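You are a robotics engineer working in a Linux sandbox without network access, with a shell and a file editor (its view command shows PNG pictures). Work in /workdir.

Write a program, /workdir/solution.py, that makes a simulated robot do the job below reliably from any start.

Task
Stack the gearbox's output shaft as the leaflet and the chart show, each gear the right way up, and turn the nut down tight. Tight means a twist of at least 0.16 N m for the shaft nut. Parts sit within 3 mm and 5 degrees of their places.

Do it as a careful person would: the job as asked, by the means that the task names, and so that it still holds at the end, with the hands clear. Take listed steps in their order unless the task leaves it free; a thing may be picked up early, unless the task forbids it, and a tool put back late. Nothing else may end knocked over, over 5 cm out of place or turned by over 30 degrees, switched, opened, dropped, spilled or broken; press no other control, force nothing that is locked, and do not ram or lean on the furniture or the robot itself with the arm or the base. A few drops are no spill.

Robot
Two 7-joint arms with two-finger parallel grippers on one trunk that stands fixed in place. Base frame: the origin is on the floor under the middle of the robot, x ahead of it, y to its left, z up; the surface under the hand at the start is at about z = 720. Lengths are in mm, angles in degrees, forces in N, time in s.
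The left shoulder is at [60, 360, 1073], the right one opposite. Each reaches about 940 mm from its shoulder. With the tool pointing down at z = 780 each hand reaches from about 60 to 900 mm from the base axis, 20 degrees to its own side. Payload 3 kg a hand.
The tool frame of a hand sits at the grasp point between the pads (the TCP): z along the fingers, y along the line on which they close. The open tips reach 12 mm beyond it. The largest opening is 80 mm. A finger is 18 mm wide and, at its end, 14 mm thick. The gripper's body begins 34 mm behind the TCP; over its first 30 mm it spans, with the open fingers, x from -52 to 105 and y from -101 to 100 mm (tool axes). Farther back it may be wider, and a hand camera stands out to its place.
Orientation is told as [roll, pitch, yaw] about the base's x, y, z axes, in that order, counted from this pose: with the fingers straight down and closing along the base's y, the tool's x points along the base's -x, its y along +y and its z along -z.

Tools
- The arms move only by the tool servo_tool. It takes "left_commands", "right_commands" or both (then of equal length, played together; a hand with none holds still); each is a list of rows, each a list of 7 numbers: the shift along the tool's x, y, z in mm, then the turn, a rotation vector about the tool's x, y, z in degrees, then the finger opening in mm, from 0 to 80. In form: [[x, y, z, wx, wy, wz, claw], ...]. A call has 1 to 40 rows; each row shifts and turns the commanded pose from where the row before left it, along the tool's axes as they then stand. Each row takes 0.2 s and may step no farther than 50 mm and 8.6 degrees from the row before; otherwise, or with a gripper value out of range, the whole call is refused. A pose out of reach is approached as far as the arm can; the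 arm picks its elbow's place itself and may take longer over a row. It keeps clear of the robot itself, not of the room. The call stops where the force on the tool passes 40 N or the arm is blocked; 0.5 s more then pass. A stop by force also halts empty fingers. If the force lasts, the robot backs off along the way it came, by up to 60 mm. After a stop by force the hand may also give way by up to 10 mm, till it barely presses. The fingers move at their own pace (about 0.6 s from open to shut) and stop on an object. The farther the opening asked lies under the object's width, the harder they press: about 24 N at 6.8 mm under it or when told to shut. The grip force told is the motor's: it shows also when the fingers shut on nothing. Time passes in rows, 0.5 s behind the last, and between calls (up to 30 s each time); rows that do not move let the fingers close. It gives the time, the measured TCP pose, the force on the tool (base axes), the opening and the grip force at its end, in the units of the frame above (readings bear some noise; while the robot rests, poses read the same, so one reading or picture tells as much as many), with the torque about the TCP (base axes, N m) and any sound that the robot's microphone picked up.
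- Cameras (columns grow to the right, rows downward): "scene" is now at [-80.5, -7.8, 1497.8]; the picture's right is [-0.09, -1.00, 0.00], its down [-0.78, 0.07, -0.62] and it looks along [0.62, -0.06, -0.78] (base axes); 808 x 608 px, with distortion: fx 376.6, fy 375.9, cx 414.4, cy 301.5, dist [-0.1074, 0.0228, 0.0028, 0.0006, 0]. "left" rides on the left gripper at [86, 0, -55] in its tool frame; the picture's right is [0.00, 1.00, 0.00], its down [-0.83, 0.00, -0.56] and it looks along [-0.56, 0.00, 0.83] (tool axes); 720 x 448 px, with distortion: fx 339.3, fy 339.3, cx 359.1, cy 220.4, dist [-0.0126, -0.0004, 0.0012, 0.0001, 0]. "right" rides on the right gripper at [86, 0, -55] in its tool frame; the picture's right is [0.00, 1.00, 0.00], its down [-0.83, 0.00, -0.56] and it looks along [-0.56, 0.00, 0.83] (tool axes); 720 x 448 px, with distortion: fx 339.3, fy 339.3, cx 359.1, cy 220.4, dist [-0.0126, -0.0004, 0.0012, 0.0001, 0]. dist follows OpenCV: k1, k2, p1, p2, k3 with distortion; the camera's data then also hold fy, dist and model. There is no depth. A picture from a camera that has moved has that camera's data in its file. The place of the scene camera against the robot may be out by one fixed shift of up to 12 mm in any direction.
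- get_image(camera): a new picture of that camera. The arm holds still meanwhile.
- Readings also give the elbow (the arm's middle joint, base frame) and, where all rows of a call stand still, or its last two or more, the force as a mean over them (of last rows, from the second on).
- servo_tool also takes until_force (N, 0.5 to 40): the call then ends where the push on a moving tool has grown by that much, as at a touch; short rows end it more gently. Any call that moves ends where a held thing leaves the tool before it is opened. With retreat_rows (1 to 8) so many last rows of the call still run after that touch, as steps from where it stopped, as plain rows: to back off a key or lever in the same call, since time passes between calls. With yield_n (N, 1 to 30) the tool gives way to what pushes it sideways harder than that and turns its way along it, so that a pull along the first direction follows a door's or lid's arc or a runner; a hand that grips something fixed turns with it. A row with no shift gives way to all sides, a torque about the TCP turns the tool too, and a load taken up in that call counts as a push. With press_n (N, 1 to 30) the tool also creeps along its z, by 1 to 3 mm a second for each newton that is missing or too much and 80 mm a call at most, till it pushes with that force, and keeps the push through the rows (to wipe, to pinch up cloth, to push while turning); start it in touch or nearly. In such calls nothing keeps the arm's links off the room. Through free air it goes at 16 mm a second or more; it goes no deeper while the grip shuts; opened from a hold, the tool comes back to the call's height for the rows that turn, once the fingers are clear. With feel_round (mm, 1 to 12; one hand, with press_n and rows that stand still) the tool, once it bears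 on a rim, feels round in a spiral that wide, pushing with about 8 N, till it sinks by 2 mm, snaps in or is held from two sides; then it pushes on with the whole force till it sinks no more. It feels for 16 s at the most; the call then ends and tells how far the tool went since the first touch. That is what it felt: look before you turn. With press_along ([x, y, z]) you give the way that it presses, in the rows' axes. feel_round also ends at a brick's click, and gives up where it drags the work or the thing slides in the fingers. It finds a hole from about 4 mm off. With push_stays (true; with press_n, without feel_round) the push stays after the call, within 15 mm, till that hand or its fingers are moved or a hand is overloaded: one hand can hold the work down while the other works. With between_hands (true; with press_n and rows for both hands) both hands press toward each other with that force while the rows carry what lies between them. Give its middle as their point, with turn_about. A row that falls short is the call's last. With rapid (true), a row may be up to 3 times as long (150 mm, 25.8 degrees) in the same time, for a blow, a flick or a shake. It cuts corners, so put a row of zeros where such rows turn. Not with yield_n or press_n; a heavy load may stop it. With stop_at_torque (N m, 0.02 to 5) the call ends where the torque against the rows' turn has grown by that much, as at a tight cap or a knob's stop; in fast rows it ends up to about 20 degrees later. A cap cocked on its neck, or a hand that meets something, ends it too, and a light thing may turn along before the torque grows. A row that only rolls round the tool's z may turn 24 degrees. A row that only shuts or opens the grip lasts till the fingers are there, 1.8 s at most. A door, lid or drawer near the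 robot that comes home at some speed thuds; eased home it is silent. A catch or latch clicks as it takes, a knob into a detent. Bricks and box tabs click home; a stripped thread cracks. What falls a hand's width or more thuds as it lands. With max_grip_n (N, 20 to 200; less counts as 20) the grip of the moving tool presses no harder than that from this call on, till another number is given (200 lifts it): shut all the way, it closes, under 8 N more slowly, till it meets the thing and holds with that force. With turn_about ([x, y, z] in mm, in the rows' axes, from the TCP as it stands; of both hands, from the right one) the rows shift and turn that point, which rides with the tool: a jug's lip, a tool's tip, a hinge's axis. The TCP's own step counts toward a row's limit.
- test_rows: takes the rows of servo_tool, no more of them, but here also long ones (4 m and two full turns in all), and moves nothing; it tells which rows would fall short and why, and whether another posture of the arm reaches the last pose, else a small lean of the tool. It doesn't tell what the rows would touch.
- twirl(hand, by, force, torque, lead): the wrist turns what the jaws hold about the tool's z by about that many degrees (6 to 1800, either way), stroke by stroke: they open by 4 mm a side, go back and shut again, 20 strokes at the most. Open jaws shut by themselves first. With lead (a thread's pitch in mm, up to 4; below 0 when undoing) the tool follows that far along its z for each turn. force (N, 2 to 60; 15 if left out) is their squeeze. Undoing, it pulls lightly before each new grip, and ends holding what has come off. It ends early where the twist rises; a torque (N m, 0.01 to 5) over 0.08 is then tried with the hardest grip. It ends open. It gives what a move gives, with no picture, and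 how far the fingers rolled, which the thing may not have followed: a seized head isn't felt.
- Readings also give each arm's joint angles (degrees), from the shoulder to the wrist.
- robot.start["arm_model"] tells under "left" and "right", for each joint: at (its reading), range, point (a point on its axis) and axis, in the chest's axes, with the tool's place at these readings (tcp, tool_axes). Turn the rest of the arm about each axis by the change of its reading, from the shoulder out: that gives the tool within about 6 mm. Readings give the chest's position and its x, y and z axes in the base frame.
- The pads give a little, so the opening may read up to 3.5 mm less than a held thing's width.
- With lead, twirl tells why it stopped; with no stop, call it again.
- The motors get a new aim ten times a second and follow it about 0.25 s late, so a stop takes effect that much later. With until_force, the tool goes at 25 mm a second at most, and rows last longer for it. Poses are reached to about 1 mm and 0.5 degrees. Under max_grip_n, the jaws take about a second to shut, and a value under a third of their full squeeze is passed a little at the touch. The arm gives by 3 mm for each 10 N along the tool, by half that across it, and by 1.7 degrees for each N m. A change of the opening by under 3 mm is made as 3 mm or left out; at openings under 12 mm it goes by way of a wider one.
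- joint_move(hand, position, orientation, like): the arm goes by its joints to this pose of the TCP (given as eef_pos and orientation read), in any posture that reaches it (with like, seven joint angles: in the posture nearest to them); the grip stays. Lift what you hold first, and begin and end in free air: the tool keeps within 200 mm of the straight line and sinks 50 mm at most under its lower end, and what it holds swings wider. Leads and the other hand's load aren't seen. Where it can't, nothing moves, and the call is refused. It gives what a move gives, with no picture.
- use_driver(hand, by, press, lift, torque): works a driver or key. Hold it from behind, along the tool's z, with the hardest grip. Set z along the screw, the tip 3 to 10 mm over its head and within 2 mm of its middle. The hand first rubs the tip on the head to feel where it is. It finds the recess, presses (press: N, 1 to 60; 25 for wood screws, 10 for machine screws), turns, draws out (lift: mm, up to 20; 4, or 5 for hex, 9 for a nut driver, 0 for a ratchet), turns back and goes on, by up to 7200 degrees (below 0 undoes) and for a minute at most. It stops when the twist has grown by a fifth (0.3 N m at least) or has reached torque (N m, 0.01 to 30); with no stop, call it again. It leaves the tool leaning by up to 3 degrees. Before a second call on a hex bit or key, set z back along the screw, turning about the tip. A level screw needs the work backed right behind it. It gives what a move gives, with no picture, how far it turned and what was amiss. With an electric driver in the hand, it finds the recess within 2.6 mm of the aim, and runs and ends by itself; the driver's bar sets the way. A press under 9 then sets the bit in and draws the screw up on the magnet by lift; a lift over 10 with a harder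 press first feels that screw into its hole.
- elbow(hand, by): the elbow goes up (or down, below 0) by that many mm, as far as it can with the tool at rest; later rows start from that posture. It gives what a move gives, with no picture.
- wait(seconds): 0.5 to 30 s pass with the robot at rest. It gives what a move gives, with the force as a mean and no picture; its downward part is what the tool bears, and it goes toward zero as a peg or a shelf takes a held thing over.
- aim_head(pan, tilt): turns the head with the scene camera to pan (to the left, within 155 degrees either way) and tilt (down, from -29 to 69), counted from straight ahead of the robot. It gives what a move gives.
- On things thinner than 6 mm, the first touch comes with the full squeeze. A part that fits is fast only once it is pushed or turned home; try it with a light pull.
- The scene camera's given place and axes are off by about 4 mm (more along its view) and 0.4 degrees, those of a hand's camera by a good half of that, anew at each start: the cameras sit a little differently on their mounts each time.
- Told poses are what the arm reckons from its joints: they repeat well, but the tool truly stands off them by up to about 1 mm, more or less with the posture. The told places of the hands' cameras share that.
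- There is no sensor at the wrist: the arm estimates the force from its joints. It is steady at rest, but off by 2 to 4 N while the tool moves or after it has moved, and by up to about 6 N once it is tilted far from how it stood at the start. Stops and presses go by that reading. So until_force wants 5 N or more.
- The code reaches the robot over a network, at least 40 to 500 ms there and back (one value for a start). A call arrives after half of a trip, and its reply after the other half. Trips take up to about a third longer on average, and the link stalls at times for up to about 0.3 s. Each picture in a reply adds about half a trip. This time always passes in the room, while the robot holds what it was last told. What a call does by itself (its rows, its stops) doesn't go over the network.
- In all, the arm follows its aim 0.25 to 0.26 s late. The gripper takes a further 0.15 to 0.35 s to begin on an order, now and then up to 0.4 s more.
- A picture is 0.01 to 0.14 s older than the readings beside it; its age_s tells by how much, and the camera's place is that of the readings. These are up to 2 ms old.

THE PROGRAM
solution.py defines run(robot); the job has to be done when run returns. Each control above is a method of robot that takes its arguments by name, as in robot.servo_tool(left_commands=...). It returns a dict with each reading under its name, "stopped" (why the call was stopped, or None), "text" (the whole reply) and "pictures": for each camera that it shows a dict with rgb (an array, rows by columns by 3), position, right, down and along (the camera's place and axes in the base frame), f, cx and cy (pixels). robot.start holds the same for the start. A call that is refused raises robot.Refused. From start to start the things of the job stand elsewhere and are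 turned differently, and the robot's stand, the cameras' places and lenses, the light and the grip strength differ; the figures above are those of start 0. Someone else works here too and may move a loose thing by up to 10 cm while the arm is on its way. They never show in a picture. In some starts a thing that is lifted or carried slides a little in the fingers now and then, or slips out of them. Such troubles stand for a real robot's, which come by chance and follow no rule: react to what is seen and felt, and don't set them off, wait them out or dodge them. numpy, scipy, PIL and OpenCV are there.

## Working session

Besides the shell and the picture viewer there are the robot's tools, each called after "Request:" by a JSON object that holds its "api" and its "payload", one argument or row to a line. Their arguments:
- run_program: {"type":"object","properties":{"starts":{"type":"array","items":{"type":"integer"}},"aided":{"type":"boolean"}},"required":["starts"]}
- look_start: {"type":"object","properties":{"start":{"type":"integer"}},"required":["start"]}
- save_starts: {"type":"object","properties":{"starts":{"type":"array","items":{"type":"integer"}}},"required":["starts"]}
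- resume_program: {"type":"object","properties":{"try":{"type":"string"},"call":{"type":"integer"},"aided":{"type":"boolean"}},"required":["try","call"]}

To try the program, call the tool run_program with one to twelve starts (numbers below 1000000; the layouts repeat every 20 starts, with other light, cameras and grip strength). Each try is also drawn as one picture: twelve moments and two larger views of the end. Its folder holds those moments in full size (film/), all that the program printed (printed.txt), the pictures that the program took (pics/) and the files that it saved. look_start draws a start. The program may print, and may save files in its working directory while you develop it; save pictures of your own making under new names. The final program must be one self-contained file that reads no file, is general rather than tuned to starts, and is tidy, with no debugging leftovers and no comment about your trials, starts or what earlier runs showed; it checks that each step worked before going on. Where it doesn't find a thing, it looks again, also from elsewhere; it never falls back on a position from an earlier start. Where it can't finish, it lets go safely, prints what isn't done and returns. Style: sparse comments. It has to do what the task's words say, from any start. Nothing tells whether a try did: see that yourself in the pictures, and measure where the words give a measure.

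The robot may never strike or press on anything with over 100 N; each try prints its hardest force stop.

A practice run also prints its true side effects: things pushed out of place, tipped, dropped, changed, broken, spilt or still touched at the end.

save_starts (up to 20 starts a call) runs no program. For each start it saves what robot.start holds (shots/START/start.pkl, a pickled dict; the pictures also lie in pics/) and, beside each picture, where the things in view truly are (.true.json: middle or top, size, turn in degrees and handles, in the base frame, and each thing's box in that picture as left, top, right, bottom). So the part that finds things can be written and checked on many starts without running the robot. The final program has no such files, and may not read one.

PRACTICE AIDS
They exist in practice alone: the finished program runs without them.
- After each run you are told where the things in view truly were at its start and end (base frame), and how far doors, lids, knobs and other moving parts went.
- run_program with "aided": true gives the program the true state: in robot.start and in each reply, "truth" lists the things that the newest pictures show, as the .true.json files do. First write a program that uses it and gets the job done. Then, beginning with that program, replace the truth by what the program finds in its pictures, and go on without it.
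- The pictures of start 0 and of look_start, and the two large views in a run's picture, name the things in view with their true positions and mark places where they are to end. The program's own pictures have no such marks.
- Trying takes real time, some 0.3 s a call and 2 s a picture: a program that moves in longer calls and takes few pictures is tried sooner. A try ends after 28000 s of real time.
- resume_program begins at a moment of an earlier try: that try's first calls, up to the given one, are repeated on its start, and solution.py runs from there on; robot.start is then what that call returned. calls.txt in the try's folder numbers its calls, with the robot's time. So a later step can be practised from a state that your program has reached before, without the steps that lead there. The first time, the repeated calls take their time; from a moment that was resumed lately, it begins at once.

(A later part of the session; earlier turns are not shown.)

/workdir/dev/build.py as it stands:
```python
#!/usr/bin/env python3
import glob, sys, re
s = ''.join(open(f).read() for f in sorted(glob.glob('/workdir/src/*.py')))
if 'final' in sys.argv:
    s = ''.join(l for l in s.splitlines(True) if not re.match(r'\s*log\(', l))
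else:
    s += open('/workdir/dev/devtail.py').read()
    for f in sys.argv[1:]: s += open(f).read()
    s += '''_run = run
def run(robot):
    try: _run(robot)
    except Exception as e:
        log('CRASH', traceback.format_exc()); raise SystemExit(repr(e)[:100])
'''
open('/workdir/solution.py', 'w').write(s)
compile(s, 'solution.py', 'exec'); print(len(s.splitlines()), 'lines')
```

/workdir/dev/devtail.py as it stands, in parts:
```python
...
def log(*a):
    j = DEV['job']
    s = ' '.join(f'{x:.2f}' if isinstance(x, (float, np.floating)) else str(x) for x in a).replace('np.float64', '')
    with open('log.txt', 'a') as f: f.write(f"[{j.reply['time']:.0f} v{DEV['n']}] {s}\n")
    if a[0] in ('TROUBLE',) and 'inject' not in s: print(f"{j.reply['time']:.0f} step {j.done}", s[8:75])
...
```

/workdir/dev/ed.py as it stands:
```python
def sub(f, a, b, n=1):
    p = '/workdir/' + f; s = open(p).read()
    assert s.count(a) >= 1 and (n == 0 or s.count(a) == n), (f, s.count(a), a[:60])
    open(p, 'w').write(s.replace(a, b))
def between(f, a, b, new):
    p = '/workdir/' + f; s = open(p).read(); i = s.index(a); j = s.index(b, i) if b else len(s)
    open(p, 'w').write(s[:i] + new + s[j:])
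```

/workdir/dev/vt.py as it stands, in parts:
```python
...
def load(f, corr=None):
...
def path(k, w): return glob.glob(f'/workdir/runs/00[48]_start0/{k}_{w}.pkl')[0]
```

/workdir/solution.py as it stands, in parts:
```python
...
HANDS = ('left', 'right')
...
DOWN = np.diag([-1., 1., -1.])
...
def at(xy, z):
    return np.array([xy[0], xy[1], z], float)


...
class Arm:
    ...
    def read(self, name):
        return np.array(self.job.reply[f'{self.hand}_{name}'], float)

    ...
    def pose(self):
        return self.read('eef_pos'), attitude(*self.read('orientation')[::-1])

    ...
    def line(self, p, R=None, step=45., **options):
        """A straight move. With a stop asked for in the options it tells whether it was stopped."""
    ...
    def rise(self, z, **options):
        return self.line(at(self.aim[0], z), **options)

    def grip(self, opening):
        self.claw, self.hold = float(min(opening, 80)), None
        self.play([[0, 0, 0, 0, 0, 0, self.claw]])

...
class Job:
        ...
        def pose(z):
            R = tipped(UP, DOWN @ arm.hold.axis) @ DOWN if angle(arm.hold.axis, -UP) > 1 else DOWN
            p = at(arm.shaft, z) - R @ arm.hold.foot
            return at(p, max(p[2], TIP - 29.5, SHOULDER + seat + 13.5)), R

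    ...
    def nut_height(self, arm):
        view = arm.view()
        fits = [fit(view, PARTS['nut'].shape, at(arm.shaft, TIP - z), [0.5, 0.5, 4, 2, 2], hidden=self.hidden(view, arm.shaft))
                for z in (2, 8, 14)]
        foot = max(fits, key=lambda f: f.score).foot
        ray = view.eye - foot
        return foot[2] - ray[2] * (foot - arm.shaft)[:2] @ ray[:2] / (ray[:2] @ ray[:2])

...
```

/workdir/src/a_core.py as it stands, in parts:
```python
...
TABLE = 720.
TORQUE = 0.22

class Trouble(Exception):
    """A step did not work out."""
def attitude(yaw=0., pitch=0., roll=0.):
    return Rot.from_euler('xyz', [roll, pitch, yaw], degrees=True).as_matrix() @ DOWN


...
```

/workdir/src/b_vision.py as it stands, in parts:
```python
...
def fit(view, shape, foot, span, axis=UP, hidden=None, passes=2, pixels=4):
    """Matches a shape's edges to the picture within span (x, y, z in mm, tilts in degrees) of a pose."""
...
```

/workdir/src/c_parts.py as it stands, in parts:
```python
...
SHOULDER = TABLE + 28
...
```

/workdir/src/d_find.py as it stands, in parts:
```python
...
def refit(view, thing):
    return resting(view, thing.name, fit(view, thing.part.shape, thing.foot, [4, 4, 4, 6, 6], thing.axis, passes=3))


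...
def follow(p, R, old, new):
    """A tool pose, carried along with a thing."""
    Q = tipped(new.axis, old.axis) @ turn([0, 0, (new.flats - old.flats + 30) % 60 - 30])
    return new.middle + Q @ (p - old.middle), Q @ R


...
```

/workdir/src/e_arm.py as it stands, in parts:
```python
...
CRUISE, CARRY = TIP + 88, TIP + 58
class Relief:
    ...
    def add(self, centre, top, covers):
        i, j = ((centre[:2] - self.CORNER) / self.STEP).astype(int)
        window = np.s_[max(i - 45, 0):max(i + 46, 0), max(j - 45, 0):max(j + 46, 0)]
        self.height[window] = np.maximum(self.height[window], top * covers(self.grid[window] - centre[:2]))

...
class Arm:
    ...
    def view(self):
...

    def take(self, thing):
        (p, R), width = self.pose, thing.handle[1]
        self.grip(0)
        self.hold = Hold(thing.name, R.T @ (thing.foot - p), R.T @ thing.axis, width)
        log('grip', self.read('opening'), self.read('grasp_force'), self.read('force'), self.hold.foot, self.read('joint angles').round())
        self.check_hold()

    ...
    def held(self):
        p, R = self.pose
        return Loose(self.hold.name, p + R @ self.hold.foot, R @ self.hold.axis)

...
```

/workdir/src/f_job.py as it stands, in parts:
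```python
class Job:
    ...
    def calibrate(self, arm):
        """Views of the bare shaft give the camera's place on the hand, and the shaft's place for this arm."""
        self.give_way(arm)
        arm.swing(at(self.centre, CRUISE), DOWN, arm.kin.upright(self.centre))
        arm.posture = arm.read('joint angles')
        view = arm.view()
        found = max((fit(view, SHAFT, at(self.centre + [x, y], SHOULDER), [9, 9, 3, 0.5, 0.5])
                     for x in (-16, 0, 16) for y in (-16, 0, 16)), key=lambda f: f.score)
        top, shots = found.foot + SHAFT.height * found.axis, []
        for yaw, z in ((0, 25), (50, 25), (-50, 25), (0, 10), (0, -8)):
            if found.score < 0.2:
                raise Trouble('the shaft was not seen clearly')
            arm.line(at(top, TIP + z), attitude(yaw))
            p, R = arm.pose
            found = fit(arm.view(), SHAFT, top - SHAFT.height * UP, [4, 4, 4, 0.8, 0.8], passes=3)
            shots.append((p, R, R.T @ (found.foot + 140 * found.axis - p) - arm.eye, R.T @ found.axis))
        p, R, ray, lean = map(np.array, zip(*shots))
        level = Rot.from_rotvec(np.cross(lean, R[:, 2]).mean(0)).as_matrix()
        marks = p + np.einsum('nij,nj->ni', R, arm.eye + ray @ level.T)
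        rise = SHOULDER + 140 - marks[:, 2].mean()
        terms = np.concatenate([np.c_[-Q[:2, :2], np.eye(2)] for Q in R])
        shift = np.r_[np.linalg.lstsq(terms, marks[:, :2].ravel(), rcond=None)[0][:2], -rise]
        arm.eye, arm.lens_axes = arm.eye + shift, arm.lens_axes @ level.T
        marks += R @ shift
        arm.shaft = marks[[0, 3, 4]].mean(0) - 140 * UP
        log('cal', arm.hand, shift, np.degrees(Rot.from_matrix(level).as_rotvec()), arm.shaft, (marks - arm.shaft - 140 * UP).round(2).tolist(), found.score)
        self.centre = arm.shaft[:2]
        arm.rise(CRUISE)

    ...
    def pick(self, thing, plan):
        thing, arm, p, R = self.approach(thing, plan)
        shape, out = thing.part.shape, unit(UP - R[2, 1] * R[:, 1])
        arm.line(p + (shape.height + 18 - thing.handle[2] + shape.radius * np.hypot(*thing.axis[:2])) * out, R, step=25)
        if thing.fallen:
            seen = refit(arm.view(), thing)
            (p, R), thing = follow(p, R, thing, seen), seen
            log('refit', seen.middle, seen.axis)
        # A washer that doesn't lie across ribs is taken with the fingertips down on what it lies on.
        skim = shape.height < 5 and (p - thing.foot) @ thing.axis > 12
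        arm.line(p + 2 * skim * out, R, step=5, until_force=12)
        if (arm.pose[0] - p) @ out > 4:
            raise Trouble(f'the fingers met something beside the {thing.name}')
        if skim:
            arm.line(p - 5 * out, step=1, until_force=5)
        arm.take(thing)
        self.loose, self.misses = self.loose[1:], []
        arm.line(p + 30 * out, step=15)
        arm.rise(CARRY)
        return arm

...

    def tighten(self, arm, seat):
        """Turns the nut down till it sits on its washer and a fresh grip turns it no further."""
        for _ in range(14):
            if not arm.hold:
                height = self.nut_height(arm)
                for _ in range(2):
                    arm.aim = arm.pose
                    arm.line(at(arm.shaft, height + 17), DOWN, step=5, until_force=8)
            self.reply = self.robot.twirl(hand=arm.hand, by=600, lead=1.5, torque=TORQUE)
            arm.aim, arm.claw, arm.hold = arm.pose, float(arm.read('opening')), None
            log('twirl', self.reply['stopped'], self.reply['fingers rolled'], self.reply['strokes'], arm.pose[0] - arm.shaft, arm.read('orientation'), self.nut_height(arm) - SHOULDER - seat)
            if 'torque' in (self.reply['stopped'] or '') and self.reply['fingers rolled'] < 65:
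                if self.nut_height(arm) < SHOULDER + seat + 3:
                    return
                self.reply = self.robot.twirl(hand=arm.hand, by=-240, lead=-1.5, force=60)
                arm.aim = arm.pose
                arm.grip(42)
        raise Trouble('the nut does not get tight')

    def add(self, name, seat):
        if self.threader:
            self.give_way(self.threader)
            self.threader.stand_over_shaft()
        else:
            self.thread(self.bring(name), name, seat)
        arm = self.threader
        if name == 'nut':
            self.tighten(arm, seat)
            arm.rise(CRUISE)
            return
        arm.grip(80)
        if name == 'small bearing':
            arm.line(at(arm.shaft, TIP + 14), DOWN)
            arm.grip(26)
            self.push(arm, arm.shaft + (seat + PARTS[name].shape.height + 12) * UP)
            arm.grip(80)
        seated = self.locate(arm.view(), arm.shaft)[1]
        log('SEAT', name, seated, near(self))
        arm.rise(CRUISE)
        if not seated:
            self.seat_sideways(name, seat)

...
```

```bash
cd /workdir && cp solution.py dev/sol_021.py && cat > dev/x6.py <<'E'

def run(robot):
    robot.start.setdefault('pictures', {})
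    for h in HANDS: robot.start['pictures'][h] = robot.get_image(camera=h)['pictures'][h]
    j = Job(robot); arm = j.arms[1]
    arm.shaft = np.array([495.06638135, 150.28381274, 748.23565188]); j.centre = arm.shaft[:2]; j.done = 16
    arm.claw = 0
    def tw(**k):
        j.reply = r = robot.twirl(hand='right', **k); arm.aim = arm.pose; arm.claw = float(arm.read('opening'))
        t = [(t['centre'][2], t['turn']) for t in robot.get_image(camera='scene').get('truth') or [] if t['name'] == 'shaft nut']
        print(k['by'], (r['stopped'] or '')[:40], r['fingers rolled'], r['strokes'], round(arm.pose[0][2] - 748, 1), arm.read('orientation')[2], arm.claw, t, round(j.nut_height(arm) - 916, 1), [k for k in r if k not in robot.start])
        return r
    def down():
        for i in range(8):
            r = tw(by=900, lead=1.5, torque=0.22)
            if r['stopped']: print(r['text'][:300]); break
            arm.line(at(arm.shaft, j.nut_height(arm) + 17), DOWN, step=5, until_force=8)
    def up():
        for i in range(6):
            arm.grip(42)
            arm.line(at(arm.shaft, j.nut_height(arm) + 17), DOWN, step=5, until_force=8)
            r = tw(by=-900, lead=-1.5, force=60, torque=0.35)
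            if arm.claw < 30: break
        arm.claw = 0
    z0 = arm.pose[0][2]
    for depth, force in ((10, 6), (13, 14)):
        arm.line(at(arm.aim[0], z0 - depth), step=1.5, until_force=force); print('low', arm.pose[0] - arm.shaft, arm.read('force'))
        down()
        if depth == 13: break
        up()
        arm.rise(z0, step=2, until_force=8); arm.line(at(arm.shaft, z0), DOWN, until_force=8)
E
python3 dev/build.py dev/x6.py; python3 -c "
import json;print(json.load(open('/workdir/shots/0/pics/000_scene.true.json')) if False else '')"; ls shots/0 shots/0/pics; head -c 400 shots/0/pics/*scene*.true.json
```

```text
1502 lines

shots/0:
pics
start.pkl

shots/0/pics:
000_left.json
000_left.png
000_left.true.json
000_right.json
000_right.png
000_right.true.json
000_scene.json
000_scene.png
000_scene.true.json
{"time_s": 0.0, "things": [{"name": "large ball bearing", "centre": [391.0, 72.0, 728.0], "size": [62.0, 62.0, 16.0], "yaw": -147.0, "tilt": 0, "foot_top_z": [720.0, 736.0], "box": [349, 336, 376, 362]}, {"name": "thrust washer", "centre": [691.0, -267.0, 735.0], "size": [52.0, 52.0, 4.0], "yaw": -72.0, "tilt": 0, "foot_top_z": [733.0, 737.0], "box": [470, 243, 488, 256]}, {"name": "needle bearing
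```

```bash
cd /workdir && sed -i "s/t\['turn'\]/t['yaw'], t['tilt'], t['foot_top_z']/" dev/x6.py && python3 dev/build.py dev/x6.py
```

```text
1502 lines
```

Request:
{"api": "resume_program", "payload": {
  "try": "021_start61",
  "call": 480,
  "aided": true
}}

```text
start 61: the program ran to its end; ended at 1379 s after 50 calls; force stops 0; side effects: none; picture: runs/022_start61/film.png
truly, at the start (base frame, mm): large ball bearing middle [385.0, 104.0, 728.0], turned 55.0 degrees; thrust washer middle [541.0, -54.0, 735.0], turned -83.0 degrees; needle bearing middle [427.0, 227.0, 734.0], turned -134.0 degrees; first gear middle [489.0, -167.0, 734.0], turned -82.0 degrees; brass synchro ring middle [612.0, 359.0, 737.0], turned -90.0 degrees; synchro hub middle [401.0, 620.0, 728.0], turned -159.0 degrees; shift sleeve middle [455.0, -293.0, 730.0], turned -15.0 degrees; brass synchro ring middle [613.0, 454.0, 737.0], turned -90.0 degrees; needle bearing middle [532.0, 465.0, 734.0], turned -155.0 degrees; second gear middle [323.0, 401.0, 734.0], turned 58.0 degrees; thrust washer middle [614.0, 544.0, 735.0], turned -90.0 degrees; third gear middle [438.0, 367.0, 731.0], turned 34.0 degrees; spacer ring middle [335.0, -275.0, 726.0], turned -175.0 degrees; fourth gear middle [429.0, -49.0, 730.0], turned -13.0 degrees; small ball bearing middle [332.0, 11.0, 727.0], turned -91.0 degrees; nut washer middle [531.0, 31.0, 734.0], turned -83.0 degrees
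truly, at the end (base frame, mm): large ball bearing middle [495.0, 150.0, 756.0], turned 56.0 degrees; first gear middle [495.0, 150.0, 782.0], turned -80.0 degrees; shift sleeve middle [495.0, 150.0, 804.0], turned -10.0 degrees; brass synchro ring middle [494.0, 150.0, 817.0], turned -7.0 degrees; second gear middle [494.0, 150.0, 827.0], turned 166.0 degrees; third gear middle [495.0, 150.0, 856.0], turned 34.0 degrees; fourth gear middle [495.0, 150.0, 889.0], turned -13.0 degrees; small ball bearing middle [495.0, 150.0, 906.0], turned -91.0 degrees; nut washer middle [495.0, 150.0, 914.0], turned 172.0 degrees; shaft nut middle [495.0, 150.0, 924.0], turned 30.0 degrees; ribbed board middle [536.0, -14.0, 726.0], turned -83.0 degrees; ribbed board middle [613.0, 452.0, 726.0], turned -90.0 degrees; leaflet middle [793.0, 388.0, 853.0], turned -93.0 degrees; section chart middle [817.0, -88.0, 853.0], turned -86.0 degrees
low [ -0.17   0.42 195.16] [-0.2 -0.1 -0.5]
900  900.0 6 191.8 1.9 41.4 [(929.0, 32.0, 0, [922.0, 935.0])] 5.3 ['left_mean force', 'right_mean force', 'fingers rolled', 'strokes']
900  900.0 6 187.0 -0.6 41.4 [(925.0, -151.0, 0, [919.0, 932.0])] 1.4 ['left_mean force', 'right_mean force', 'fingers rolled', 'strokes']
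900 the twist at the wrist rose to the torqu 336.0 4 185.9 68.3 41.4 [(924.0, -143.0, 0, [917.0, 930.0])] 0.1 ['left_mean force', 'right_mean force', 'fingers rolled', 'strokes']
time: 988.6
left_eef_pos: [400.2, 500.1, 1060.1]
left_orientation: [0.0, 0.0, 0.0]
left_force: [-0.5, 0.3, 2.6]
left_mean force: [-0.55, 0.31, 2.65]
left_moment: [-0.14, -0.18, -0.09]
left_opening: 79.9
left_grasp_force: 0.1
left_joint angles: [-22.8, -31.5, 0.4, 151.2, 0.3, 60.3, -22.6]
left_elbow:
-900  -900.0 7 188.5 -179.8 43.7 [(927.0, 30.0, 0, [921.0, 934.0])] 4.5 ['left_mean force', 'right_mean force', 'fingers rolled', 'strokes']
-900  -700.0 5 190.6 -84.9 41.4 [(930.0, 5.0, 0, [924.0, 937.0])] 6.7 ['left_mean force', 'right_mean force', 'fingers rolled', 'strokes']
-900 it has come off its thread and is still  -700.0 5 197.9 -84.7 26.6 [(938.0, 5.0, 1, [931.0, 945.0])] 14.1 ['fingers rolled', 'strokes']
low [ -0.17   0.22 192.56] [-1.3 -1.3 -0.3]
900  900.0 6 189.3 114.5 41.8 [(929.0, -156.0, 0, [922.0, 935.0])] 5.9 ['left_mean force', 'right_mean force', 'fingers rolled', 'strokes']
900  900.0 6 187.2 -0.5 41.4 [(925.0, 29.0, 0, [919.0, 932.0])] 1.5 ['left_mean force', 'right_mean force', 'fingers rolled', 'strokes']
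900 the twist at the wrist rose to the torqu 336.0 4 185.9 60.3 41.8 [(924.0, 30.0, 0, [917.0, 930.0])] 0.0 ['left_mean force', 'right_mean force', 'fingers rolled', 'strokes']
time: 1377.6
left_eef_pos: [400.5, 499.9, 1060.0]
left_orientation: [0.0, 0.0, 0.0]
left_force: [-1.8, 1.1, 2.8]
left_mean force: [-1.79, 1.1, 2.83]
left_moment: [-0.28, -0.23, -0.08]
left_opening: 79.9
left_grasp_force: 0.0
left_joint angles: [-22.6, -31.5, 0.3, 151.2, 0.2, 60.3, -22.5]
left_elbow:
```

```bash
cd /workdir && tail -9 runs/021_start66/calls.txt | tr '\n' ';'; python3 - <<'E'
import pickle,glob
f=sorted(glob.glob('runs/021_start66/v*_16_*.pkl'))[-1]
v=pickle.load(open(f,'rb')); print(v['hand'], v['shaft'])
open('dev/x6.py','w').write('''
def run(robot):
    robot.start.setdefault('pictures', {})
    for h in HANDS: robot.start['pictures'][h] = robot.get_image(camera=h)['pictures'][h]
    j = Job(robot); arm = j.arms[%d]
    arm.shaft = np.array(%s); j.centre = arm.shaft[:2]; j.done = 16
    def yaw(): return [t['yaw'] for t in robot.get_image(camera='scene')['truth'] + robot.get_image(camera=arm.hand)['truth'] if t['name'] == 'shaft nut'][0]
    y0 = yaw(); y = (y0 - 30 + 30) %% 60 - 30
    arm.claw = 42
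    arm.line(arm.aim[0], attitude(y)); m0 = arm.read('moment')[2]
    arm.grip(0); print(y0, y, m0, arm.read('moment'), arm.read('opening'), yaw())
    def sweep(d, n, lim):
        nonlocal y
        out = []
        for i in range(n):
            y += d; arm.line(arm.aim[0], attitude(y)); m = arm.read('moment')[2] - m0
            out.append(f"{arm.read('orientation')[2]:.1f}/{yaw():.0f}/{m:.2f}")
            if abs(m) > lim: break
        print(d, ' '.join(out))
    sweep(1, 20, 0.5); sweep(-1, 40, 0.27); sweep(1, 16, 0.5)
''' % (['left','right'].index(v['hand']), v['shaft'].tolist()))
E
python3 dev/build.py dev/x6.py
```

```text
422 765.9 s get_image;423 766.2 s get_image;424 769.2 s servo_tool;425 770.0 s servo_tool;426 785.4 s twirl;427 785.5 s get_image;428 785.7 s get_image;429 786.9 s servo_tool;430 789.8 s joint_move;right [544.94319109  49.70822367 748.06351364]
1491 lines
```

Request:
{"api": "resume_program", "payload": {
  "try": "021_start66",
  "call": 426,
  "aided": true
}}

```text
start 66: the program ran to its end; ended at 843 s after 152 calls; force stops 0; side effects: w shaft nut is still touched; picture: runs/023_start66/film.png
truly, at the start (base frame, mm): large ball bearing middle [514.0, 434.0, 728.0], turned 53.0 degrees; thrust washer middle [675.0, -282.0, 735.0], turned -97.0 degrees; needle bearing middle [491.0, -265.0, 734.0], turned -113.0 degrees; first gear middle [453.0, -131.0, 734.0], turned 32.0 degrees; brass synchro ring middle [660.0, 215.0, 737.0], turned -102.0 degrees; synchro hub middle [432.0, -6.0, 728.0], turned -137.0 degrees; shift sleeve middle [516.0, -357.0, 730.0], turned -72.0 degrees; brass synchro ring middle [679.0, 308.0, 737.0], turned -102.0 degrees; needle bearing middle [395.0, 437.0, 734.0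], turned -119.0 degrees; second gear middle [416.0, 283.0, 734.0], turned -41.0 degrees; thrust washer middle [697.0, 397.0, 735.0], turned -102.0 degrees; third gear middle [449.0, 139.0, 731.0], turned 146.0 degrees; spacer ring middle [589.0, -224.0, 726.0], turned -82.0 degrees; fourth gear middle [687.0, -55.0, 730.0], turned 96.0 degrees; small ball bearing middle [403.0, -403.0, 727.0], turned 85.0 degrees; nut washer middle [685.0, -198.0, 734.0], turned -97.0 degrees
truly, at the end (base frame, mm): large ball bearing middle [545.0, 50.0, 756.0], turned 57.0 degrees; first gear middle [545.0, 50.0, 782.0], turned 30.0 degrees; shift sleeve middle [545.0, 50.0, 804.0], turned -73.0 degrees; second gear middle [546.0, 50.0, 827.0], turned -42.0 degrees; third gear middle [545.0, 50.0, 856.0], turned 146.0 degrees; fourth gear middle [545.0, 50.0, 889.0], turned 96.0 degrees; small ball bearing middle [545.0, 50.0, 906.0], turned 85.0 degrees; nut washer middle [545.0, 50.0, 914.0], turned -177.0 degrees; shaft nut middle [545.0, 50.0, 922.0], turned 0.0 degrees; ribbed board middle [678.0, 306.0, 726.0], turned -102.0 degrees; ribbed board middle [680.0, -243.0, 726.0], turned -97.0 degrees; leaflet middle [861.0, 254.0, 853.0], turned -93.0 degrees; section chart middle [877.0, -216.0, 853.0], turned -88.0 degrees
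-24.0 6.0 0.1 [-0.1  -0.02  0.09] 26.4 -24.0
1 6.2/-24/-0.15 7.6/-22/-0.16 8.4/-21/-0.15 9.4/-21/-0.19 10.7/-19/-0.21 11.5/-18/-0.26 12.4/-18/-0.20 13.3/-17/-0.29 14.7/-15/-0.25 15.5/-14/-0.20 16.4/-14/-0.18 17.4/-13/-0.22 18.5/-11/-0.16 19.4/-11/-0.15 20.4/-10/-0.16 21.3/-9/-0.16 22.4/-8/-0.09 23.3/-7/-0.09 24.5/-5/-0.14 25.4/-5/-0.09
-1 25.2/-5/0.12 24.5/-6/0.23 23.0/-7/0.16 22.3/-8/0.16 21.4/-9/0.16 20.1/-10/0.22 19.3/-11/0.18 18.1/-12/0.27 17.3/-13/0.21 16.5/-14/0.21 15.2/-15/0.25 14.4/-16/0.29
1 14.5/-15/-0.08 15.3/-15/-0.06 16.8/-13/-0.05 17.6/-12/-0.06 18.5/-11/-0.03 19.3/-11/-0.01 20.8/-9/-0.09 21.6/-8/-0.08 22.5/-7/-0.03 23.3/-7/-0.07 24.8/-5/-0.09 25.7/-4/-0.06 26.6/-3/-0.04 27.5/-3/-0.05 28.6/-1/-0.06 29.5/-1/-0.04
```

```bash
cd /workdir && python3 - <<'E'
s=open('dev/x6.py').read()
i=s.index('    def sweep')
s=s[:i]+'''    def mz(): 
        v = []
        for _ in range(3): j.reply = robot.wait(seconds=0.5); v.append(arm.read('moment')[2])
        return np.array(v)
    def sweep(d, n):
        nonlocal y
        for i in range(n):
            arm.grip(0); y += d; arm.line(arm.aim[0], attitude(y)); m = arm.read('moment')[2]; txt = [k for k in j.reply if k not in robot.start and 'mean' not in k]
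            a = mz(); h = arm.read('orientation')[2]; arm.grip(36); b = mz()
            print(f"{h:.1f}/{yaw():.0f} {m - b.mean():.2f} {a.mean() - b.mean():.2f} off {b.mean():.2f}~{b.std():.2f}", txt or '')
    sweep(3, 8); sweep(-3, 22); arm.rise(CRUISE)
'''
open('dev/x6.py','w').write(s)
E
python3 dev/build.py dev/x6.py
```

```text
1493 lines
```

Request:
{"api": "resume_program", "payload": {
  "try": "021_start66",
  "call": 426,
  "aided": true
}}

```text
start 66: the program ran to its end; ended at 1092 s after 339 calls; force stops 0; side effects: none; picture: runs/024_start66/film.png
truly, at the start (base frame, mm): large ball bearing middle [514.0, 434.0, 728.0], turned 53.0 degrees; thrust washer middle [675.0, -282.0, 735.0], turned -97.0 degrees; needle bearing middle [491.0, -265.0, 734.0], turned -113.0 degrees; first gear middle [453.0, -131.0, 734.0], turned 32.0 degrees; brass synchro ring middle [660.0, 215.0, 737.0], turned -102.0 degrees; synchro hub middle [432.0, -6.0, 728.0], turned -137.0 degrees; shift sleeve middle [516.0, -357.0, 730.0], turned -72.0 degrees; brass synchro ring middle [679.0, 308.0, 737.0], turned -102.0 degrees; needle bearing middle [395.0, 437.0, 734.0], turned -119.0 degrees; second gear middle [416.0, 283.0, 734.0], turned -41.0 degrees; thrust washer middle [697.0, 397.0, 735.0], turned -102.0 degrees; third gear middle [449.0, 139.0, 731.0], turned 146.0 degrees; spacer ring middle [589.0, -224.0, 726.0], turned -82.0 degrees; fourth gear middle [687.0, -55.0, 730.0], turned 96.0 degrees; small ball bearing middle [403.0, -403.0, 727.0], turned 85.0 degrees; nut washer middle [685.0, -198.0, 734.0], turned -97.0 degrees
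truly, at the end (base frame, mm): large ball bearing middle [545.0, 50.0, 756.0], turned 57.0 degrees; first gear middle [545.0, 50.0, 782.0], turned 30.0 degrees; shift sleeve middle [545.0, 50.0, 804.0], turned -73.0 degrees; second gear middle [546.0, 50.0, 827.0], turned -43.0 degrees; third gear middle [545.0, 50.0, 856.0], turned 145.0 degrees; fourth gear middle [545.0, 50.0, 888.0], turned 94.0 degrees; small ball bearing middle [545.0, 50.0, 905.0], turned 82.0 degrees; nut washer middle [545.0, 50.0, 914.0], turned 169.0 degrees; shaft nut middle [545.0, 50.0, 922.0], turned -65.0 degrees; ribbed board middle [678.0, 306.0, 726.0], turned -102.0 degrees; leaflet middle [861.0, 254.0, 853.0], turned -93.0 degrees; ribbed board middle [680.0, -243.0, 726.0], turned -97.0 degrees
out the tool's z of"]
11.8/-18 -0.16 -0.06 off 0.07~0.00 ["right joints allow a turn about the tool's z of"]
14.6/-15 -0.13 -0.04 off 0.06~0.00 ["right joints allow a turn about the tool's z of"]
17.9/-12 -0.16 -0.05 off 0.14~0.01 ["right joints allow a turn about the tool's z of"]
20.8/-9 -0.11 -0.03 off 0.12~0.00 ["right joints allow a turn about the tool's z of"]
23.8/-6 -0.11 -0.03 off 0.02~0.00 ["right joints allow a turn about the tool's z of"]
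26.6/-3 -0.18 -0.08 off 0.00~0.00 ["right joints allow a turn about the tool's z of"]
29.8/0 -0.16 -0.04 off 0.07~0.01 ["right joints allow a turn about the tool's z of"]
26.9/-3 0.17 0.06 off 0.13~0.00 ["right joints allow a turn about the tool's z of"]
23.9/-6 0.20 0.08 off 0.05~0.00 ["right joints allow a turn about the tool's z of"]
21.2/-9 0.17 0.07 off 0.09~0.00 ["right joints allow a turn about the tool's z of"]
18.2/-12 0.19 0.09 off 0.05~0.00 ["right joints allow a turn about the tool's z of"]
15.0/-15 0.20 0.08 off 0.10~0.01 ["right joints allow a turn about the tool's z of"]
12.1/-18 0.19 0.07 off 0.23~0.01 ["right joints allow a turn about the tool's z of"]
8.9/-21 0.25 0.10 off 0.28~0.00 ["right joints allow a turn about the tool's z of"]
6.0/-24 0.22 0.09 off 0.25~0.00 ["right joints allow a turn about the tool's z of"]
3.1/-27 0.23 0.10 off 0.21~0.00 ["right joints allow a turn about the tool's z of"]
0.2/-30 0.19 0.09 off 0.12~0.00 ["right joints allow a turn about the tool's z of"]
-3.1/-32 0.30 0.10 off 0.13~0.00 ["right joints allow a turn about the tool's z of"]
-6.2/-36 0.26 0.11 off 0.15~0.00 ["right joints allow a turn about the tool's z of"]
-9.1/-38 0.28 0.11 off 0.16~0.00 ["right joints allow a turn about the tool's z of"]
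-12.1/-42 0.29 0.11 off 0.21~0.00 ["right joints allow a turn about the tool's z of"]
-14.8/-44 0.25 0.12 off 0.15~0.00 ["right joints allow a turn about the tool's z of"]
-17.8/-47 0.27 0.11 off 0.06~0.00 ["right joints allow a turn about the tool's z of"]
-21.1/-50 0.30 0.11 off 0.05~0.00 ["right joints allow a turn about the tool's z of"]
-23.9/-53 0.26 0.11 off 0.01~0.00 ["right joints allow a turn about the tool's z of"]
-27.1/-56 0.35 0.13 off 0.01~0.01 ["right joints allow a turn about the tool's z of"]
-30.1/-59 0.32 0.11 off 0.06~0.00 ["right joints allow a turn about the tool's z of"]
-32.9/-62 0.32 0.12 off -0.01~0.01 ["right joints allow a turn about the tool's z of"]
-35.8/-65 0.35 0.14 off -0.03~0.00 ["right joints allow a turn about the tool's z of"]
```

```bash
cd /workdir && head -3 runs/024_start66/printed.txt | cut -c1-60; python3 - <<'E'
s=open('dev/x6.py').read()
i=s.index('    def mz')
s=s[:i]+'''    def mz():
        j.reply = robot.wait(seconds=1); return arm.read('moment')[2]
    def sweep(d, n, look=True):
        nonlocal y
        out = []
        for i in range(n):
            arm.grip(0); y += d; arm.line(arm.aim[0], attitude(y)); m = arm.read('moment')[2]; txt = [(k, j.reply[k]) for k in j.reply if k not in robot.start and 'mean' not in k and 'allow' not in k]
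            a = mz(); arm.grip(36); b = mz()
            out.append(f"{y - 30:.0f}:{100 * (m - b):.0f},{100 * (a - b):.0f}{txt or ''}")
        print(d, ' '.join(out), yaw())
    z = arm.aim[0][2]; arm.grip(40); arm.rise(z + 30); sweep(6, 5); sweep(-6, 5); arm.rise(z, step=5)
    sweep(7.5, 20); sweep(-7.5, 46); arm.rise(CRUISE)
'''
open('dev/x6.py','w').write(s)
E
python3 dev/build.py dev/x6.py
```

```text
-24.0 6.0 0.1 [-0.12  0.01  0.09] 26.4 -24.0
8.8/-21 -0.19 -0.05 off 0.07~0.01 ["right joints allow a tur
11.8/-18 -0.16 -0.06 off 0.07~0.00 ["right joints allow a tu
1494 lines
```

Request:
{"api": "resume_program", "payload": {
  "try": "021_start66",
  "call": 426,
  "aided": true
}}

```text
start 66: the program crashed; ended at 1283 s after 400 calls; force stops 0; side effects: none; picture: runs/025_start66/film.png
truly, at the start (base frame, mm): large ball bearing middle [514.0, 434.0, 728.0], turned 53.0 degrees; thrust washer middle [675.0, -282.0, 735.0], turned -97.0 degrees; needle bearing middle [491.0, -265.0, 734.0], turned -113.0 degrees; first gear middle [453.0, -131.0, 734.0], turned 32.0 degrees; brass synchro ring middle [660.0, 215.0, 737.0], turned -102.0 degrees; synchro hub middle [432.0, -6.0, 728.0], turned -137.0 degrees; shift sleeve middle [516.0, -357.0, 730.0], turned -72.0 degrees; brass synchro ring middle [679.0, 308.0, 737.0], turned -102.0 degrees; needle bearing middle [395.0, 437.0, 734.0], turned -119.0 degrees; second gear middle [416.0, 283.0, 734.0], turned -41.0 degrees; thrust washer middle [697.0, 397.0, 735.0], turned -102.0 degrees; third gear middle [449.0, 139.0, 731.0], turned 146.0 degrees; spacer ring middle [589.0, -224.0, 726.0], turned -82.0 degrees; fourth gear middle [687.0, -55.0, 730.0], turned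 96.0 degrees; small ball bearing middle [403.0, -403.0, 727.0], turned 85.0 degrees; nut washer middle [685.0, -198.0, 734.0], turned -97.0 degrees
truly, at the end (base frame, mm): large ball bearing middle [545.0, 50.0, 756.0], turned 57.0 degrees; first gear middle [545.0, 50.0, 782.0], turned 30.0 degrees; shift sleeve middle [545.0, 50.0, 804.0], turned -73.0 degrees; second gear middle [546.0, 50.0, 827.0], turned -44.0 degrees; third gear middle [545.0, 49.0, 856.0], turned 144.0 degrees; fourth gear middle [545.0, 50.0, 888.0], turned 91.0 degrees; small ball bearing middle [545.0, 50.0, 905.0], turned 79.0 degrees; nut washer middle [545.0, 50.0, 914.0], turned 166.0 degrees; shaft nut middle [545.0, 50.0, 922.0], turned -119.0 degrees; ribbed board middle [678.0, 306.0, 726.0], turned -102.0 degrees; leaflet middle [861.0, 254.0, 853.0], turned -93.0 degrees; ribbed board middle [680.0, -243.0, 726.0], turned -97.0 degrees
-24.0 6.0 0.1 [-0.12 -0.02  0.11] 26.4 -24.0
6 -18:0,0 -12:-3,-3 -6:0,0 0:0,1 6:1,0 -24.0
-6 0:-1,-1 -6:0,1 -12:-6,0 -18:1,-2 -24:0,0 -24.0
7.5 -16:-12,-4 -9:-9,-4 -2:-10,-2 6:-17,-7 14:-4,1 21:-1,3 28:-2,0 36:-3,1 44:2,2 51:3,4 58:-2,3 66:3,3 74:-3,1 81:2,2 88:-3,2 96:2,2 104:4,3 111:1,3 118:1,2 126:2,3 126.0
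-7.5 118:-4,-4 111:0,-2 104:-2,-2 96:-3,-4 88:-2,-2 81:-3,-4 74:-4,-2 66:-1,-1 58:-3,-4 51:3,-4 44:-1,-2 36:-3,-4 28:7,1 21:10,5 14:10,5 6:13,7 -2:22,8 -9:25,10 -16:18,11 -24:20,11 -32:27,10 -39:27,9 -46:26,12 -54:36,11 -62:40,15 -69:38,13 -76:35,15 -84:40,11 -92:44,19 -99:47,13 -106:44,25 -114:46,26 -122:71,55 -129:56,39 -136:35,25 -144:16,17 -152:16,11[('right hand out of reach, approached as far as the arm can', 'row 1 (row 1: joint 7 at its end (1 is at the shoulder); short by 1.0 mm and 3.0 degrees)')] -159:5,5[('right hand out of reach, approached as far as the arm can', 'row 1 (row 1: joint 7 at its end (1 is at the shoulder); short by 2.0 mm and 7.0 degrees)')] -166:-4,0[('right hand out of reach, approached as far as the arm can', 'row 1 (row 1: joint 7 at its end (1 is at the shoulder); short by 0.0 mm and 8.0 degrees)')] -174:0,-3[('right hand out of reach, approached as far as the arm can', 'row 1 (row 1: joint 7 at its end (1 is at the shoulder); short by 0.0 mm and 8.0 degrees)')] -182:-2,-2[('right hand out of reach, approached as far as the arm can', 'row 1 (row 1: joint 7 at its end (1 is at the shoulder); short by 1.0 mm and 7.0 degrees)')] -189:0,-1[('right hand out of reach, approached as far as the arm can', 'row 1 (row 1: joint 7 at its end (1 is at the shoulder); short by 0.0 mm and 8.0 degrees)')] -196:-1,3[('right hand out of reach, approached as far as the arm can', 'row 1 (row 1: joint 7 at its end (1 is at the shoulder); short by 0.0 mm and 8.0 degrees)')] -204:-4,2[('right hand out of reach, approached as far as the arm can', 'row 1 (row 1: joint 7 at its end (1 is at the shoulder); short by 0.0 mm and 8.0 degrees)')] -212:-1,-5[('right hand out of reach, approached as far as the arm can', 'row 1 (row 1: joint 7 at its end (1 is at the shoulder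); short by 0.0 mm and 8.0 degrees)')] -219:-3,-3[('right hand out of reach, approached as far as the arm can', 'row 1 (row 1: joint 7 at its end (1 is at the shoulder); short by 0.0 mm and 8.0 degrees)')] -119.0
Trouble('the right arm fell short')
```

```bash
cd /workdir && python3 - <<'E'
s=open('dev/x6.py').read()
i=s.index('    z = arm.aim[0][2]')
s=s[:i]+'''    for k in range(7):
        sweep(-10, 6); arm.grip(42); y += 60; arm.line(arm.aim[0], attitude(y))
    arm.rise(CRUISE)
'''
s=s.replace("txt = [(k, j.reply[k]) for","txt = [(k[:20], str(j.reply[k])[:60]) for").replace("{y - 30:.0f}:","")
open('dev/x6.py','w').write(s)
E
python3 dev/build.py dev/x6.py
```

```text
1495 lines
```

Request:
{"api": "resume_program", "payload": {
  "try": "021_start66",
  "call": 426,
  "aided": true
}}

```text
start 66: the program ran to its end; ended at 1100 s after 247 calls; force stops 0; side effects: none; picture: runs/026_start66/film.png
truly, at the start (base frame, mm): large ball bearing middle [514.0, 434.0, 728.0], turned 53.0 degrees; thrust washer middle [675.0, -282.0, 735.0], turned -97.0 degrees; needle bearing middle [491.0, -265.0, 734.0], turned -113.0 degrees; first gear middle [453.0, -131.0, 734.0], turned 32.0 degrees; brass synchro ring middle [660.0, 215.0, 737.0], turned -102.0 degrees; synchro hub middle [432.0, -6.0, 728.0], turned -137.0 degrees; shift sleeve middle [516.0, -357.0, 730.0], turned -72.0 degrees; brass synchro ring middle [679.0, 308.0, 737.0], turned -102.0 degrees; needle bearing middle [395.0, 437.0, 734.0], turned -119.0 degrees; second gear middle [416.0, 283.0, 734.0], turned -41.0 degrees; thrust washer middle [697.0, 397.0, 735.0], turned -102.0 degrees; third gear middle [449.0, 139.0, 731.0], turned 146.0 degrees; spacer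 ring middle [589.0, -224.0, 726.0], turned -82.0 degrees; fourth gear middle [687.0, -55.0, 730.0], turned 96.0 degrees; small ball bearing middle [403.0, -403.0, 727.0], turned 85.0 degrees; nut washer middle [685.0, -198.0, 734.0], turned -97.0 degrees
truly, at the end (base frame, mm): large ball bearing middle [545.0, 50.0, 756.0], turned 57.0 degrees; first gear middle [545.0, 50.0, 782.0], turned 30.0 degrees; shift sleeve middle [545.0, 50.0, 804.0], turned -73.0 degrees; second gear middle [546.0, 50.0, 827.0], turned -44.0 degrees; third gear middle [545.0, 49.0, 856.0], turned 144.0 degrees; fourth gear middle [545.0, 50.0, 888.0], turned 91.0 degrees; small ball bearing middle [545.0, 50.0, 905.0], turned 79.0 degrees; nut washer middle [545.0, 50.0, 914.0], turned 169.0 degrees; shaft nut middle [545.0, 50.0, 922.0], turned -115.0 degrees; ribbed board middle [678.0, 306.0, 726.0], turned -102.0 degrees; leaflet middle [861.0, 254.0, 853.0], turned -93.0 degrees; ribbed board middle [680.0, -243.0, 726.0], turned -97.0 degrees
-24.0 6.0 0.1 [-0.12 -0.02  0.11] 26.4 -24.0
-10 17,9 34,13 26,12 33,13 36,17 47,21 -83.0
-10 39,20 49,22 46,19 54,46 39,25 26,9 -115.0
-10 5,-2 -12,-13 6,-3 57,52 34,32 25,11 -115.0
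-10 3,-1 -9,-11 9,0 55,42 41,35 22,14 -115.0
-10 8,-4 -13,-12 0,-1 51,34 43,25 23,6 -115.0
-10 7,-2 -16,-9 8,-8 49,43 46,43 21,3 -115.0
-10 7,-2 -12,-15 6,-1 53,38 38,30 26,20 -115.0
```

```bash
cd /workdir && cat dev/ed.py && python3 - <<'E'
import sys; sys.path.insert(0,'dev')
from ed import *
between('f_job.py', "    def tighten(self, arm, seat):", "    def add(self, name, seat):", '''    def pull_tight(self, arm, height):
        """Turns the nut on in small steps. The twist is what the wrist sheds as the fingers open."""
        p, yaw, twists = at(arm.shaft, height + 17), arm.read('orientation')[2], [0, 0]
        for _ in range(14):
            yaw = (yaw + 30) % 60 - 30
            arm.line(p, attitude(yaw))
            arm.grip(0)
            yaw -= 8
            arm.line(p, attitude(yaw))
            loaded = arm.read('moment')[2]
            arm.grip(42)
            twists.append(loaded - arm.read('moment')[2])
            log('twist', yaw, twists[-1], [t['yaw'] for t in self.reply.get('truth') or [] if t['name'] == 'shaft nut'])
            if np.mean(twists[-3:]) > TORQUE:
                return True
        return False

    def tighten(self, arm, seat):
        """Runs the nut down till it sits on its washer, then turns it tight."""
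        height = arm.held().foot[2] if arm.hold else self.nut_height(arm)
        for _ in range(14):
            for _ in range(0 if arm.hold else 2):
                arm.aim = arm.pose
                arm.line(at(arm.shaft, height + 17), DOWN, step=5, until_force=8)
            stop = arm.twirl(by=600, lead=1.5, torque=0.2)
            before, height = height, self.nut_height(arm)
            log('twirl', stop, self.reply['fingers rolled'], self.reply['strokes'], arm.pose[0] - arm.shaft, arm.read('orientation'), height - SHOULDER - seat)
            if height < SHOULDER + seat + 3:
                if ('torque' in stop or height > before - 1) and self.pull_tight(arm, height):
                    return
            elif 'torque' in stop:
                arm.twirl(by=-240, lead=-1.5, force=60)
                arm.grip(42)
        raise Trouble('the nut does not get tight')

''')
sub('e_arm.py', '''    def take(self, thing):''', '''    def twirl(self, **options):
        self.job.reply = self.robot.twirl(hand=self.hand, **options)
        self.aim, self.claw, self.hold = self.pose, float(self.read('opening')), None
        return self.job.reply['stopped'] or ''

    def take(self, thing):''')
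sub('a_core.py', 'TORQUE = 0.22', 'TORQUE = 0.26  # N m, well over the 0.16 that counts as tight')
E
python3 - <<'E'
s=open('/workdir/dev/x6.py').read()
i=s.index('    def yaw')
s=s[:i]+'''    arm.claw = 42; j.tighten(arm, 168); arm.rise(CRUISE); print(open('log.txt').read())
'''
open('/workdir/dev/x6.py','w').write(s)
E
python3 dev/build.py dev/x6.py; grep -n twirl runs/021_start66/calls.txt
```

```text
def sub(f, a, b, n=1):
    p = '/workdir/' + f; s = open(p).read()
    assert s.count(a) >= 1 and (n == 0 or s.count(a) == n), (f, s.count(a), a[:60])
    open(p, 'w').write(s.replace(a, b))
def between(f, a, b, new):
    p = '/workdir/' + f; s = open(p).read(); i = s.index(a); j = s.index(b, i) if b else len(s)
    open(p, 'w').write(s[:i] + new + s[j:])
1478 lines
401:401 597.6 s twirl
406:406 643.5 s twirl
411:411 689.6 s twirl
416:416 735.6 s twirl
421:421 765.8 s twirl
426:426 785.4 s twirlTraceback (most recent call last):
  File "<stdin>", line 3, in <module>
  File "/workdir/dev/ed.py", line 6, in between
    p = '/workdir/' + f; s = open(p).read(); i = s.index(a); j = s.index(b, i) if b else len(s)
                             ~~~~^^^
FileNotFoundError: [Errno 2] No such file or directory: '/workdir/f_job.py'
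```

```bash
cd /workdir && sed -i "s#p = '/workdir/' + f;#p = '/workdir/' + (f if '/' in f else 'src/' + f);#" dev/ed.py && python3 - <<'E'
import sys; sys.path.insert(0,'dev')
from ed import *
between('f_job.py', "    def tighten(self, arm, seat):", "    def add(self, name, seat):", '''    def pull_tight(self, arm, height):
        """Turns the nut on in small steps. The twist is what the wrist sheds as the fingers open."""
        p, yaw, twists = at(arm.shaft, height + 17), arm.read('orientation')[2], [0, 0]
        for _ in range(14):
            yaw = (yaw + 30) % 60 - 30
            arm.line(p, attitude(yaw))
            arm.grip(0)
            yaw -= 8
            arm.line(p, attitude(yaw))
            loaded = arm.read('moment')[2]
            arm.grip(42)
            twists.append(loaded - arm.read('moment')[2])
            log('twist', yaw, twists[-1], [t['yaw'] for t in self.reply.get('truth') or [] if t['name'] == 'shaft nut'])
            if np.mean(twists[-3:]) > TORQUE:
                return True
        return False

    def tighten(self, arm, seat):
        """Runs the nut down till it sits on its washer, then turns it tight."""
        height = arm.held().foot[2] if arm.hold else self.nut_height(arm)
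        for _ in range(14):
            for _ in range(0 if arm.hold else 2):
                arm.aim = arm.pose
                arm.line(at(arm.shaft, height + 17), DOWN, step=5, until_force=8)
            stop = arm.twirl(by=600, lead=1.5, torque=0.2)
            before, height = height, self.nut_height(arm)
            log('twirl', stop, self.reply['fingers rolled'], self.reply['strokes'], arm.pose[0] - arm.shaft, arm.read('orientation'), height - SHOULDER - seat)
            if height < SHOULDER + seat + 3:
                if ('torque' in stop or height > before - 1) and self.pull_tight(arm, height):
                    return
            elif 'torque' in stop:
                arm.twirl(by=-240, lead=-1.5, force=60)
                arm.grip(42)
        raise Trouble('the nut does not get tight')

''')
sub('e_arm.py', '''    def take(self, thing):''', '''    def twirl(self, **options):
        self.job.reply = self.robot.twirl(hand=self.hand, **options)
        self.aim, self.claw, self.hold = self.pose, float(self.read('opening')), None
        return self.job.reply['stopped'] or ''

    def take(self, thing):''')
sub('a_core.py', 'TORQUE = 0.22', 'TORQUE = 0.26  # N m, well over the 0.16 that counts as tight')
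E
python3 dev/build.py dev/x6.py
```

```text
1499 lines
```

Request:
{"api": "resume_program", "payload": {
  "try": "021_start66",
  "call": 416,
  "aided": true
}}

```text
start 66: the program ran to its end; ended at 815 s after 48 calls; force stops 0; side effects: none; picture: runs/027_start66/film.png
truly, at the start (base frame, mm): large ball bearing middle [514.0, 434.0, 728.0], turned 53.0 degrees; thrust washer middle [675.0, -282.0, 735.0], turned -97.0 degrees; needle bearing middle [491.0, -265.0, 734.0], turned -113.0 degrees; first gear middle [453.0, -131.0, 734.0], turned 32.0 degrees; brass synchro ring middle [660.0, 215.0, 737.0], turned -102.0 degrees; synchro hub middle [432.0, -6.0, 728.0], turned -137.0 degrees; shift sleeve middle [516.0, -357.0, 730.0], turned -72.0 degrees; brass synchro ring middle [679.0, 308.0, 737.0], turned -102.0 degrees; needle bearing middle [395.0, 437.0, 734.0], turned -119.0 degrees; second gear middle [416.0, 283.0, 734.0], turned -41.0 degrees; thrust washer middle [697.0, 397.0, 735.0], turned -102.0 degrees; third gear middle [449.0, 139.0, 731.0], turned 146.0 degrees; spacer ring middle [589.0, -224.0, 726.0], turned -82.0 degrees; fourth gear middle [687.0, -55.0, 730.0], turned 96.0 degrees; small ball bearing middle [403.0, -403.0, 727.0], turned 85.0 degrees; nut washer middle [685.0, -198.0, 734.0], turned -97.0 degrees
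truly, at the end (base frame, mm): large ball bearing middle [545.0, 50.0, 756.0], turned 57.0 degrees; first gear middle [545.0, 50.0, 782.0], turned 30.0 degrees; shift sleeve middle [545.0, 50.0, 804.0], turned -73.0 degrees; second gear middle [546.0, 50.0, 827.0], turned -43.0 degrees; third gear middle [545.0, 50.0, 856.0], turned 145.0 degrees; fourth gear middle [545.0, 50.0, 888.0], turned 94.0 degrees; small ball bearing middle [545.0, 50.0, 905.0], turned 82.0 degrees; nut washer middle [545.0, 50.0, 914.0], turned 173.0 degrees; shaft nut middle [545.0, 50.0, 922.0], turned -83.0 degrees; ribbed board middle [678.0, 306.0, 726.0], turned -102.0 degrees; leaflet middle [861.0, 254.0, 853.0], turned -93.0 degrees; ribbed board middle [680.0, -243.0, 726.0], turned -97.0 degrees
[766 v2] twirl the twist at the wrist rose to the torque asked for 119.00 4 [ -0.24   0.19 181.14] [ 0.  -0.1 85. ] -2.99
[772 v2] twist 17.00 0.15 []
[776 v2] twist 9.00 0.22 []
[781 v2] twist 1.00 0.23 []
[786 v2] twist -7.00 0.22 []
[790 v2] twist -15.00 0.24 []
[794 v2] twist -23.00 0.31 []
[798 v2] twist -31.00 0.20 []
[805 v2] twist 21.00 0.24 []
[809 v2] twist 13.00 0.30 []
[814 v2] twist 5.00 0.44 []
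```

```bash
cd /workdir && W=150 dev/lg 021 73 'TROUBLE|finds [1-9][0-9]|stock|aside|meet|SIDE|LIFT' | head -50; for s in 60 61 63 64 65 66 68 69 71 72 73 74; do echo -n "$s: "; grep -h 'SIDE' runs/021_start$s/log.txt | sed -E 's/.*SIDE (.*) (True|False).*/\1 \2/' | awk '{printf "%s%s ", substr($1,1,4), substr($NF,1,1)}'; echo; done
```

```text
[58 v18] stock 17 17 [9.1 13.5 19.2 22. 10.7 13.3 10.6 10.7 19.2 12.6 13.5 10.7 7.6 10.1 15.5 7.3 5.5]
[92 v19] aside large bearing [-45.45 418.85] -71.59 [-0. 39. 0.] [-20. 47. 0. 98. 6. 73. 6.]
[98 v19] TROUBLE stopped in row 7 (left hand): the held thing left the tool; the commanded pose is now the measured one
[131 v25] stock 17 17 [13.5 13.2 19.5 21.9 10.8 13.7 10.9 10.8 19.5 12.8 13.2 11.1 7.5 10. 14.6 7.3 5.6]
[190 v30] SIDE large bearing False [(large ball, [-0.0, 1.0], 88.0, 5)]
[223 v31] SIDE large bearing True [(large ball, [-0.0, 1.0], 0.0, 0)]
[268 v36] SIDE thrust washer True [(thrust was, [-0.0, -0.0], 16.0, 0), (large ball, [-0.0, 1.0], 0.0, 0)]
[283 v37] SIDE thrust washer True [(thrust was, [-0.0, -0.0], 16.0, 0), (large ball, [-0.0, 1.0], 0.0, 0)]
[479 v58] SIDE sleeve False [(shift slee, [-0.0, 1.0], 54.0, 7), (synchro hu, [-0.0, 1.0], 49.0, 0)]
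[495 v59] SIDE sleeve True [(synchro hu, [-0.0, 1.0], 49.0, 0), (shift slee, [-0.0, 1.0], 46.0, 1)]
[521 v60] TROUBLE stopped in row 5 (left hand): the held thing left the tool; the commanded pose is now the measured one
[551 v66] stock 10 10 [10.1 11.1 12.5 9.4 10.3 7.3 9.9 13.3 7.7 5.7]
[637 v75] TROUBLE stopped in row 3 (left hand): the held thing left the tool; the commanded pose is now the measured one
[668 v81] stock 8 8 [12.9 8.9 10.2 7.1 10. 14.8 6.9 5.7]
[691 v82] TROUBLE stopped in row 3 (left hand): the held thing left the tool; the commanded pose is now the measured one
[721 v88] stock 8 8 [12.8 9.3 10.3 7.4 9.7 13.9 7.1 5.8]
[734 v89] TROUBLE the second gear is not where it was
[767 v95] stock 8 8 [12.2 9. 10.4 7.4 10.1 15. 7.1 5.5]
[824 v100] TROUBLE stopped in row 4 (left hand): the held thing left the tool; the commanded pose is now the measured one
[855 v106] stock 7 7 [6.2 10.1 7.4 9.7 13.4 7.5 5.7]
60: largF largT sleeF sleeT 
61: largF largF largF largT thruF thruT 
63: largF largT thruF thruT 
64: largF largT thruF thruT needT needT 
65: largF largT thruF thruT sleeF sleeT 
66: largF largT 
68: largF largF largF largT 
69: largF largT thruT thruT 
71: largF largT 
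72: largF largT thruF thruT 
73: largF largT thruT thruT sleeF sleeT 
74: largF largT thruF thruT 
```

```bash
cd /workdir && python3 - <<'E'
import sys; sys.path.insert(0,'dev')
from ed import *
sub('a_core.py', 'TORQUE = 0.26', 'TORQUE = 0.23')
sub('f_job.py', '''        if thing.fallen:
            seen = refit(arm.view(), thing)
            (p, R), thing = follow(p, R, thing, seen), seen
            log('refit', seen.middle, seen.axis)
''', '''        view = arm.view()
        log('still', thing.name, fit(view, shape, thing.foot, [2, 2, 2], thing.axis).score)
        if thing.fallen:
            seen = refit(view, thing)
            (p, R), thing = follow(p, R, thing, seen), seen
            log('refit', seen.middle, seen.axis)
        elif self.setbacks < 2 and fit(view, shape, thing.foot, [2, 2, 2]).score < 0.16:
            raise Trouble(f'the {thing.name} has been moved')
''')
E
python3 dev/build.py
```

```text
1496 lines
```

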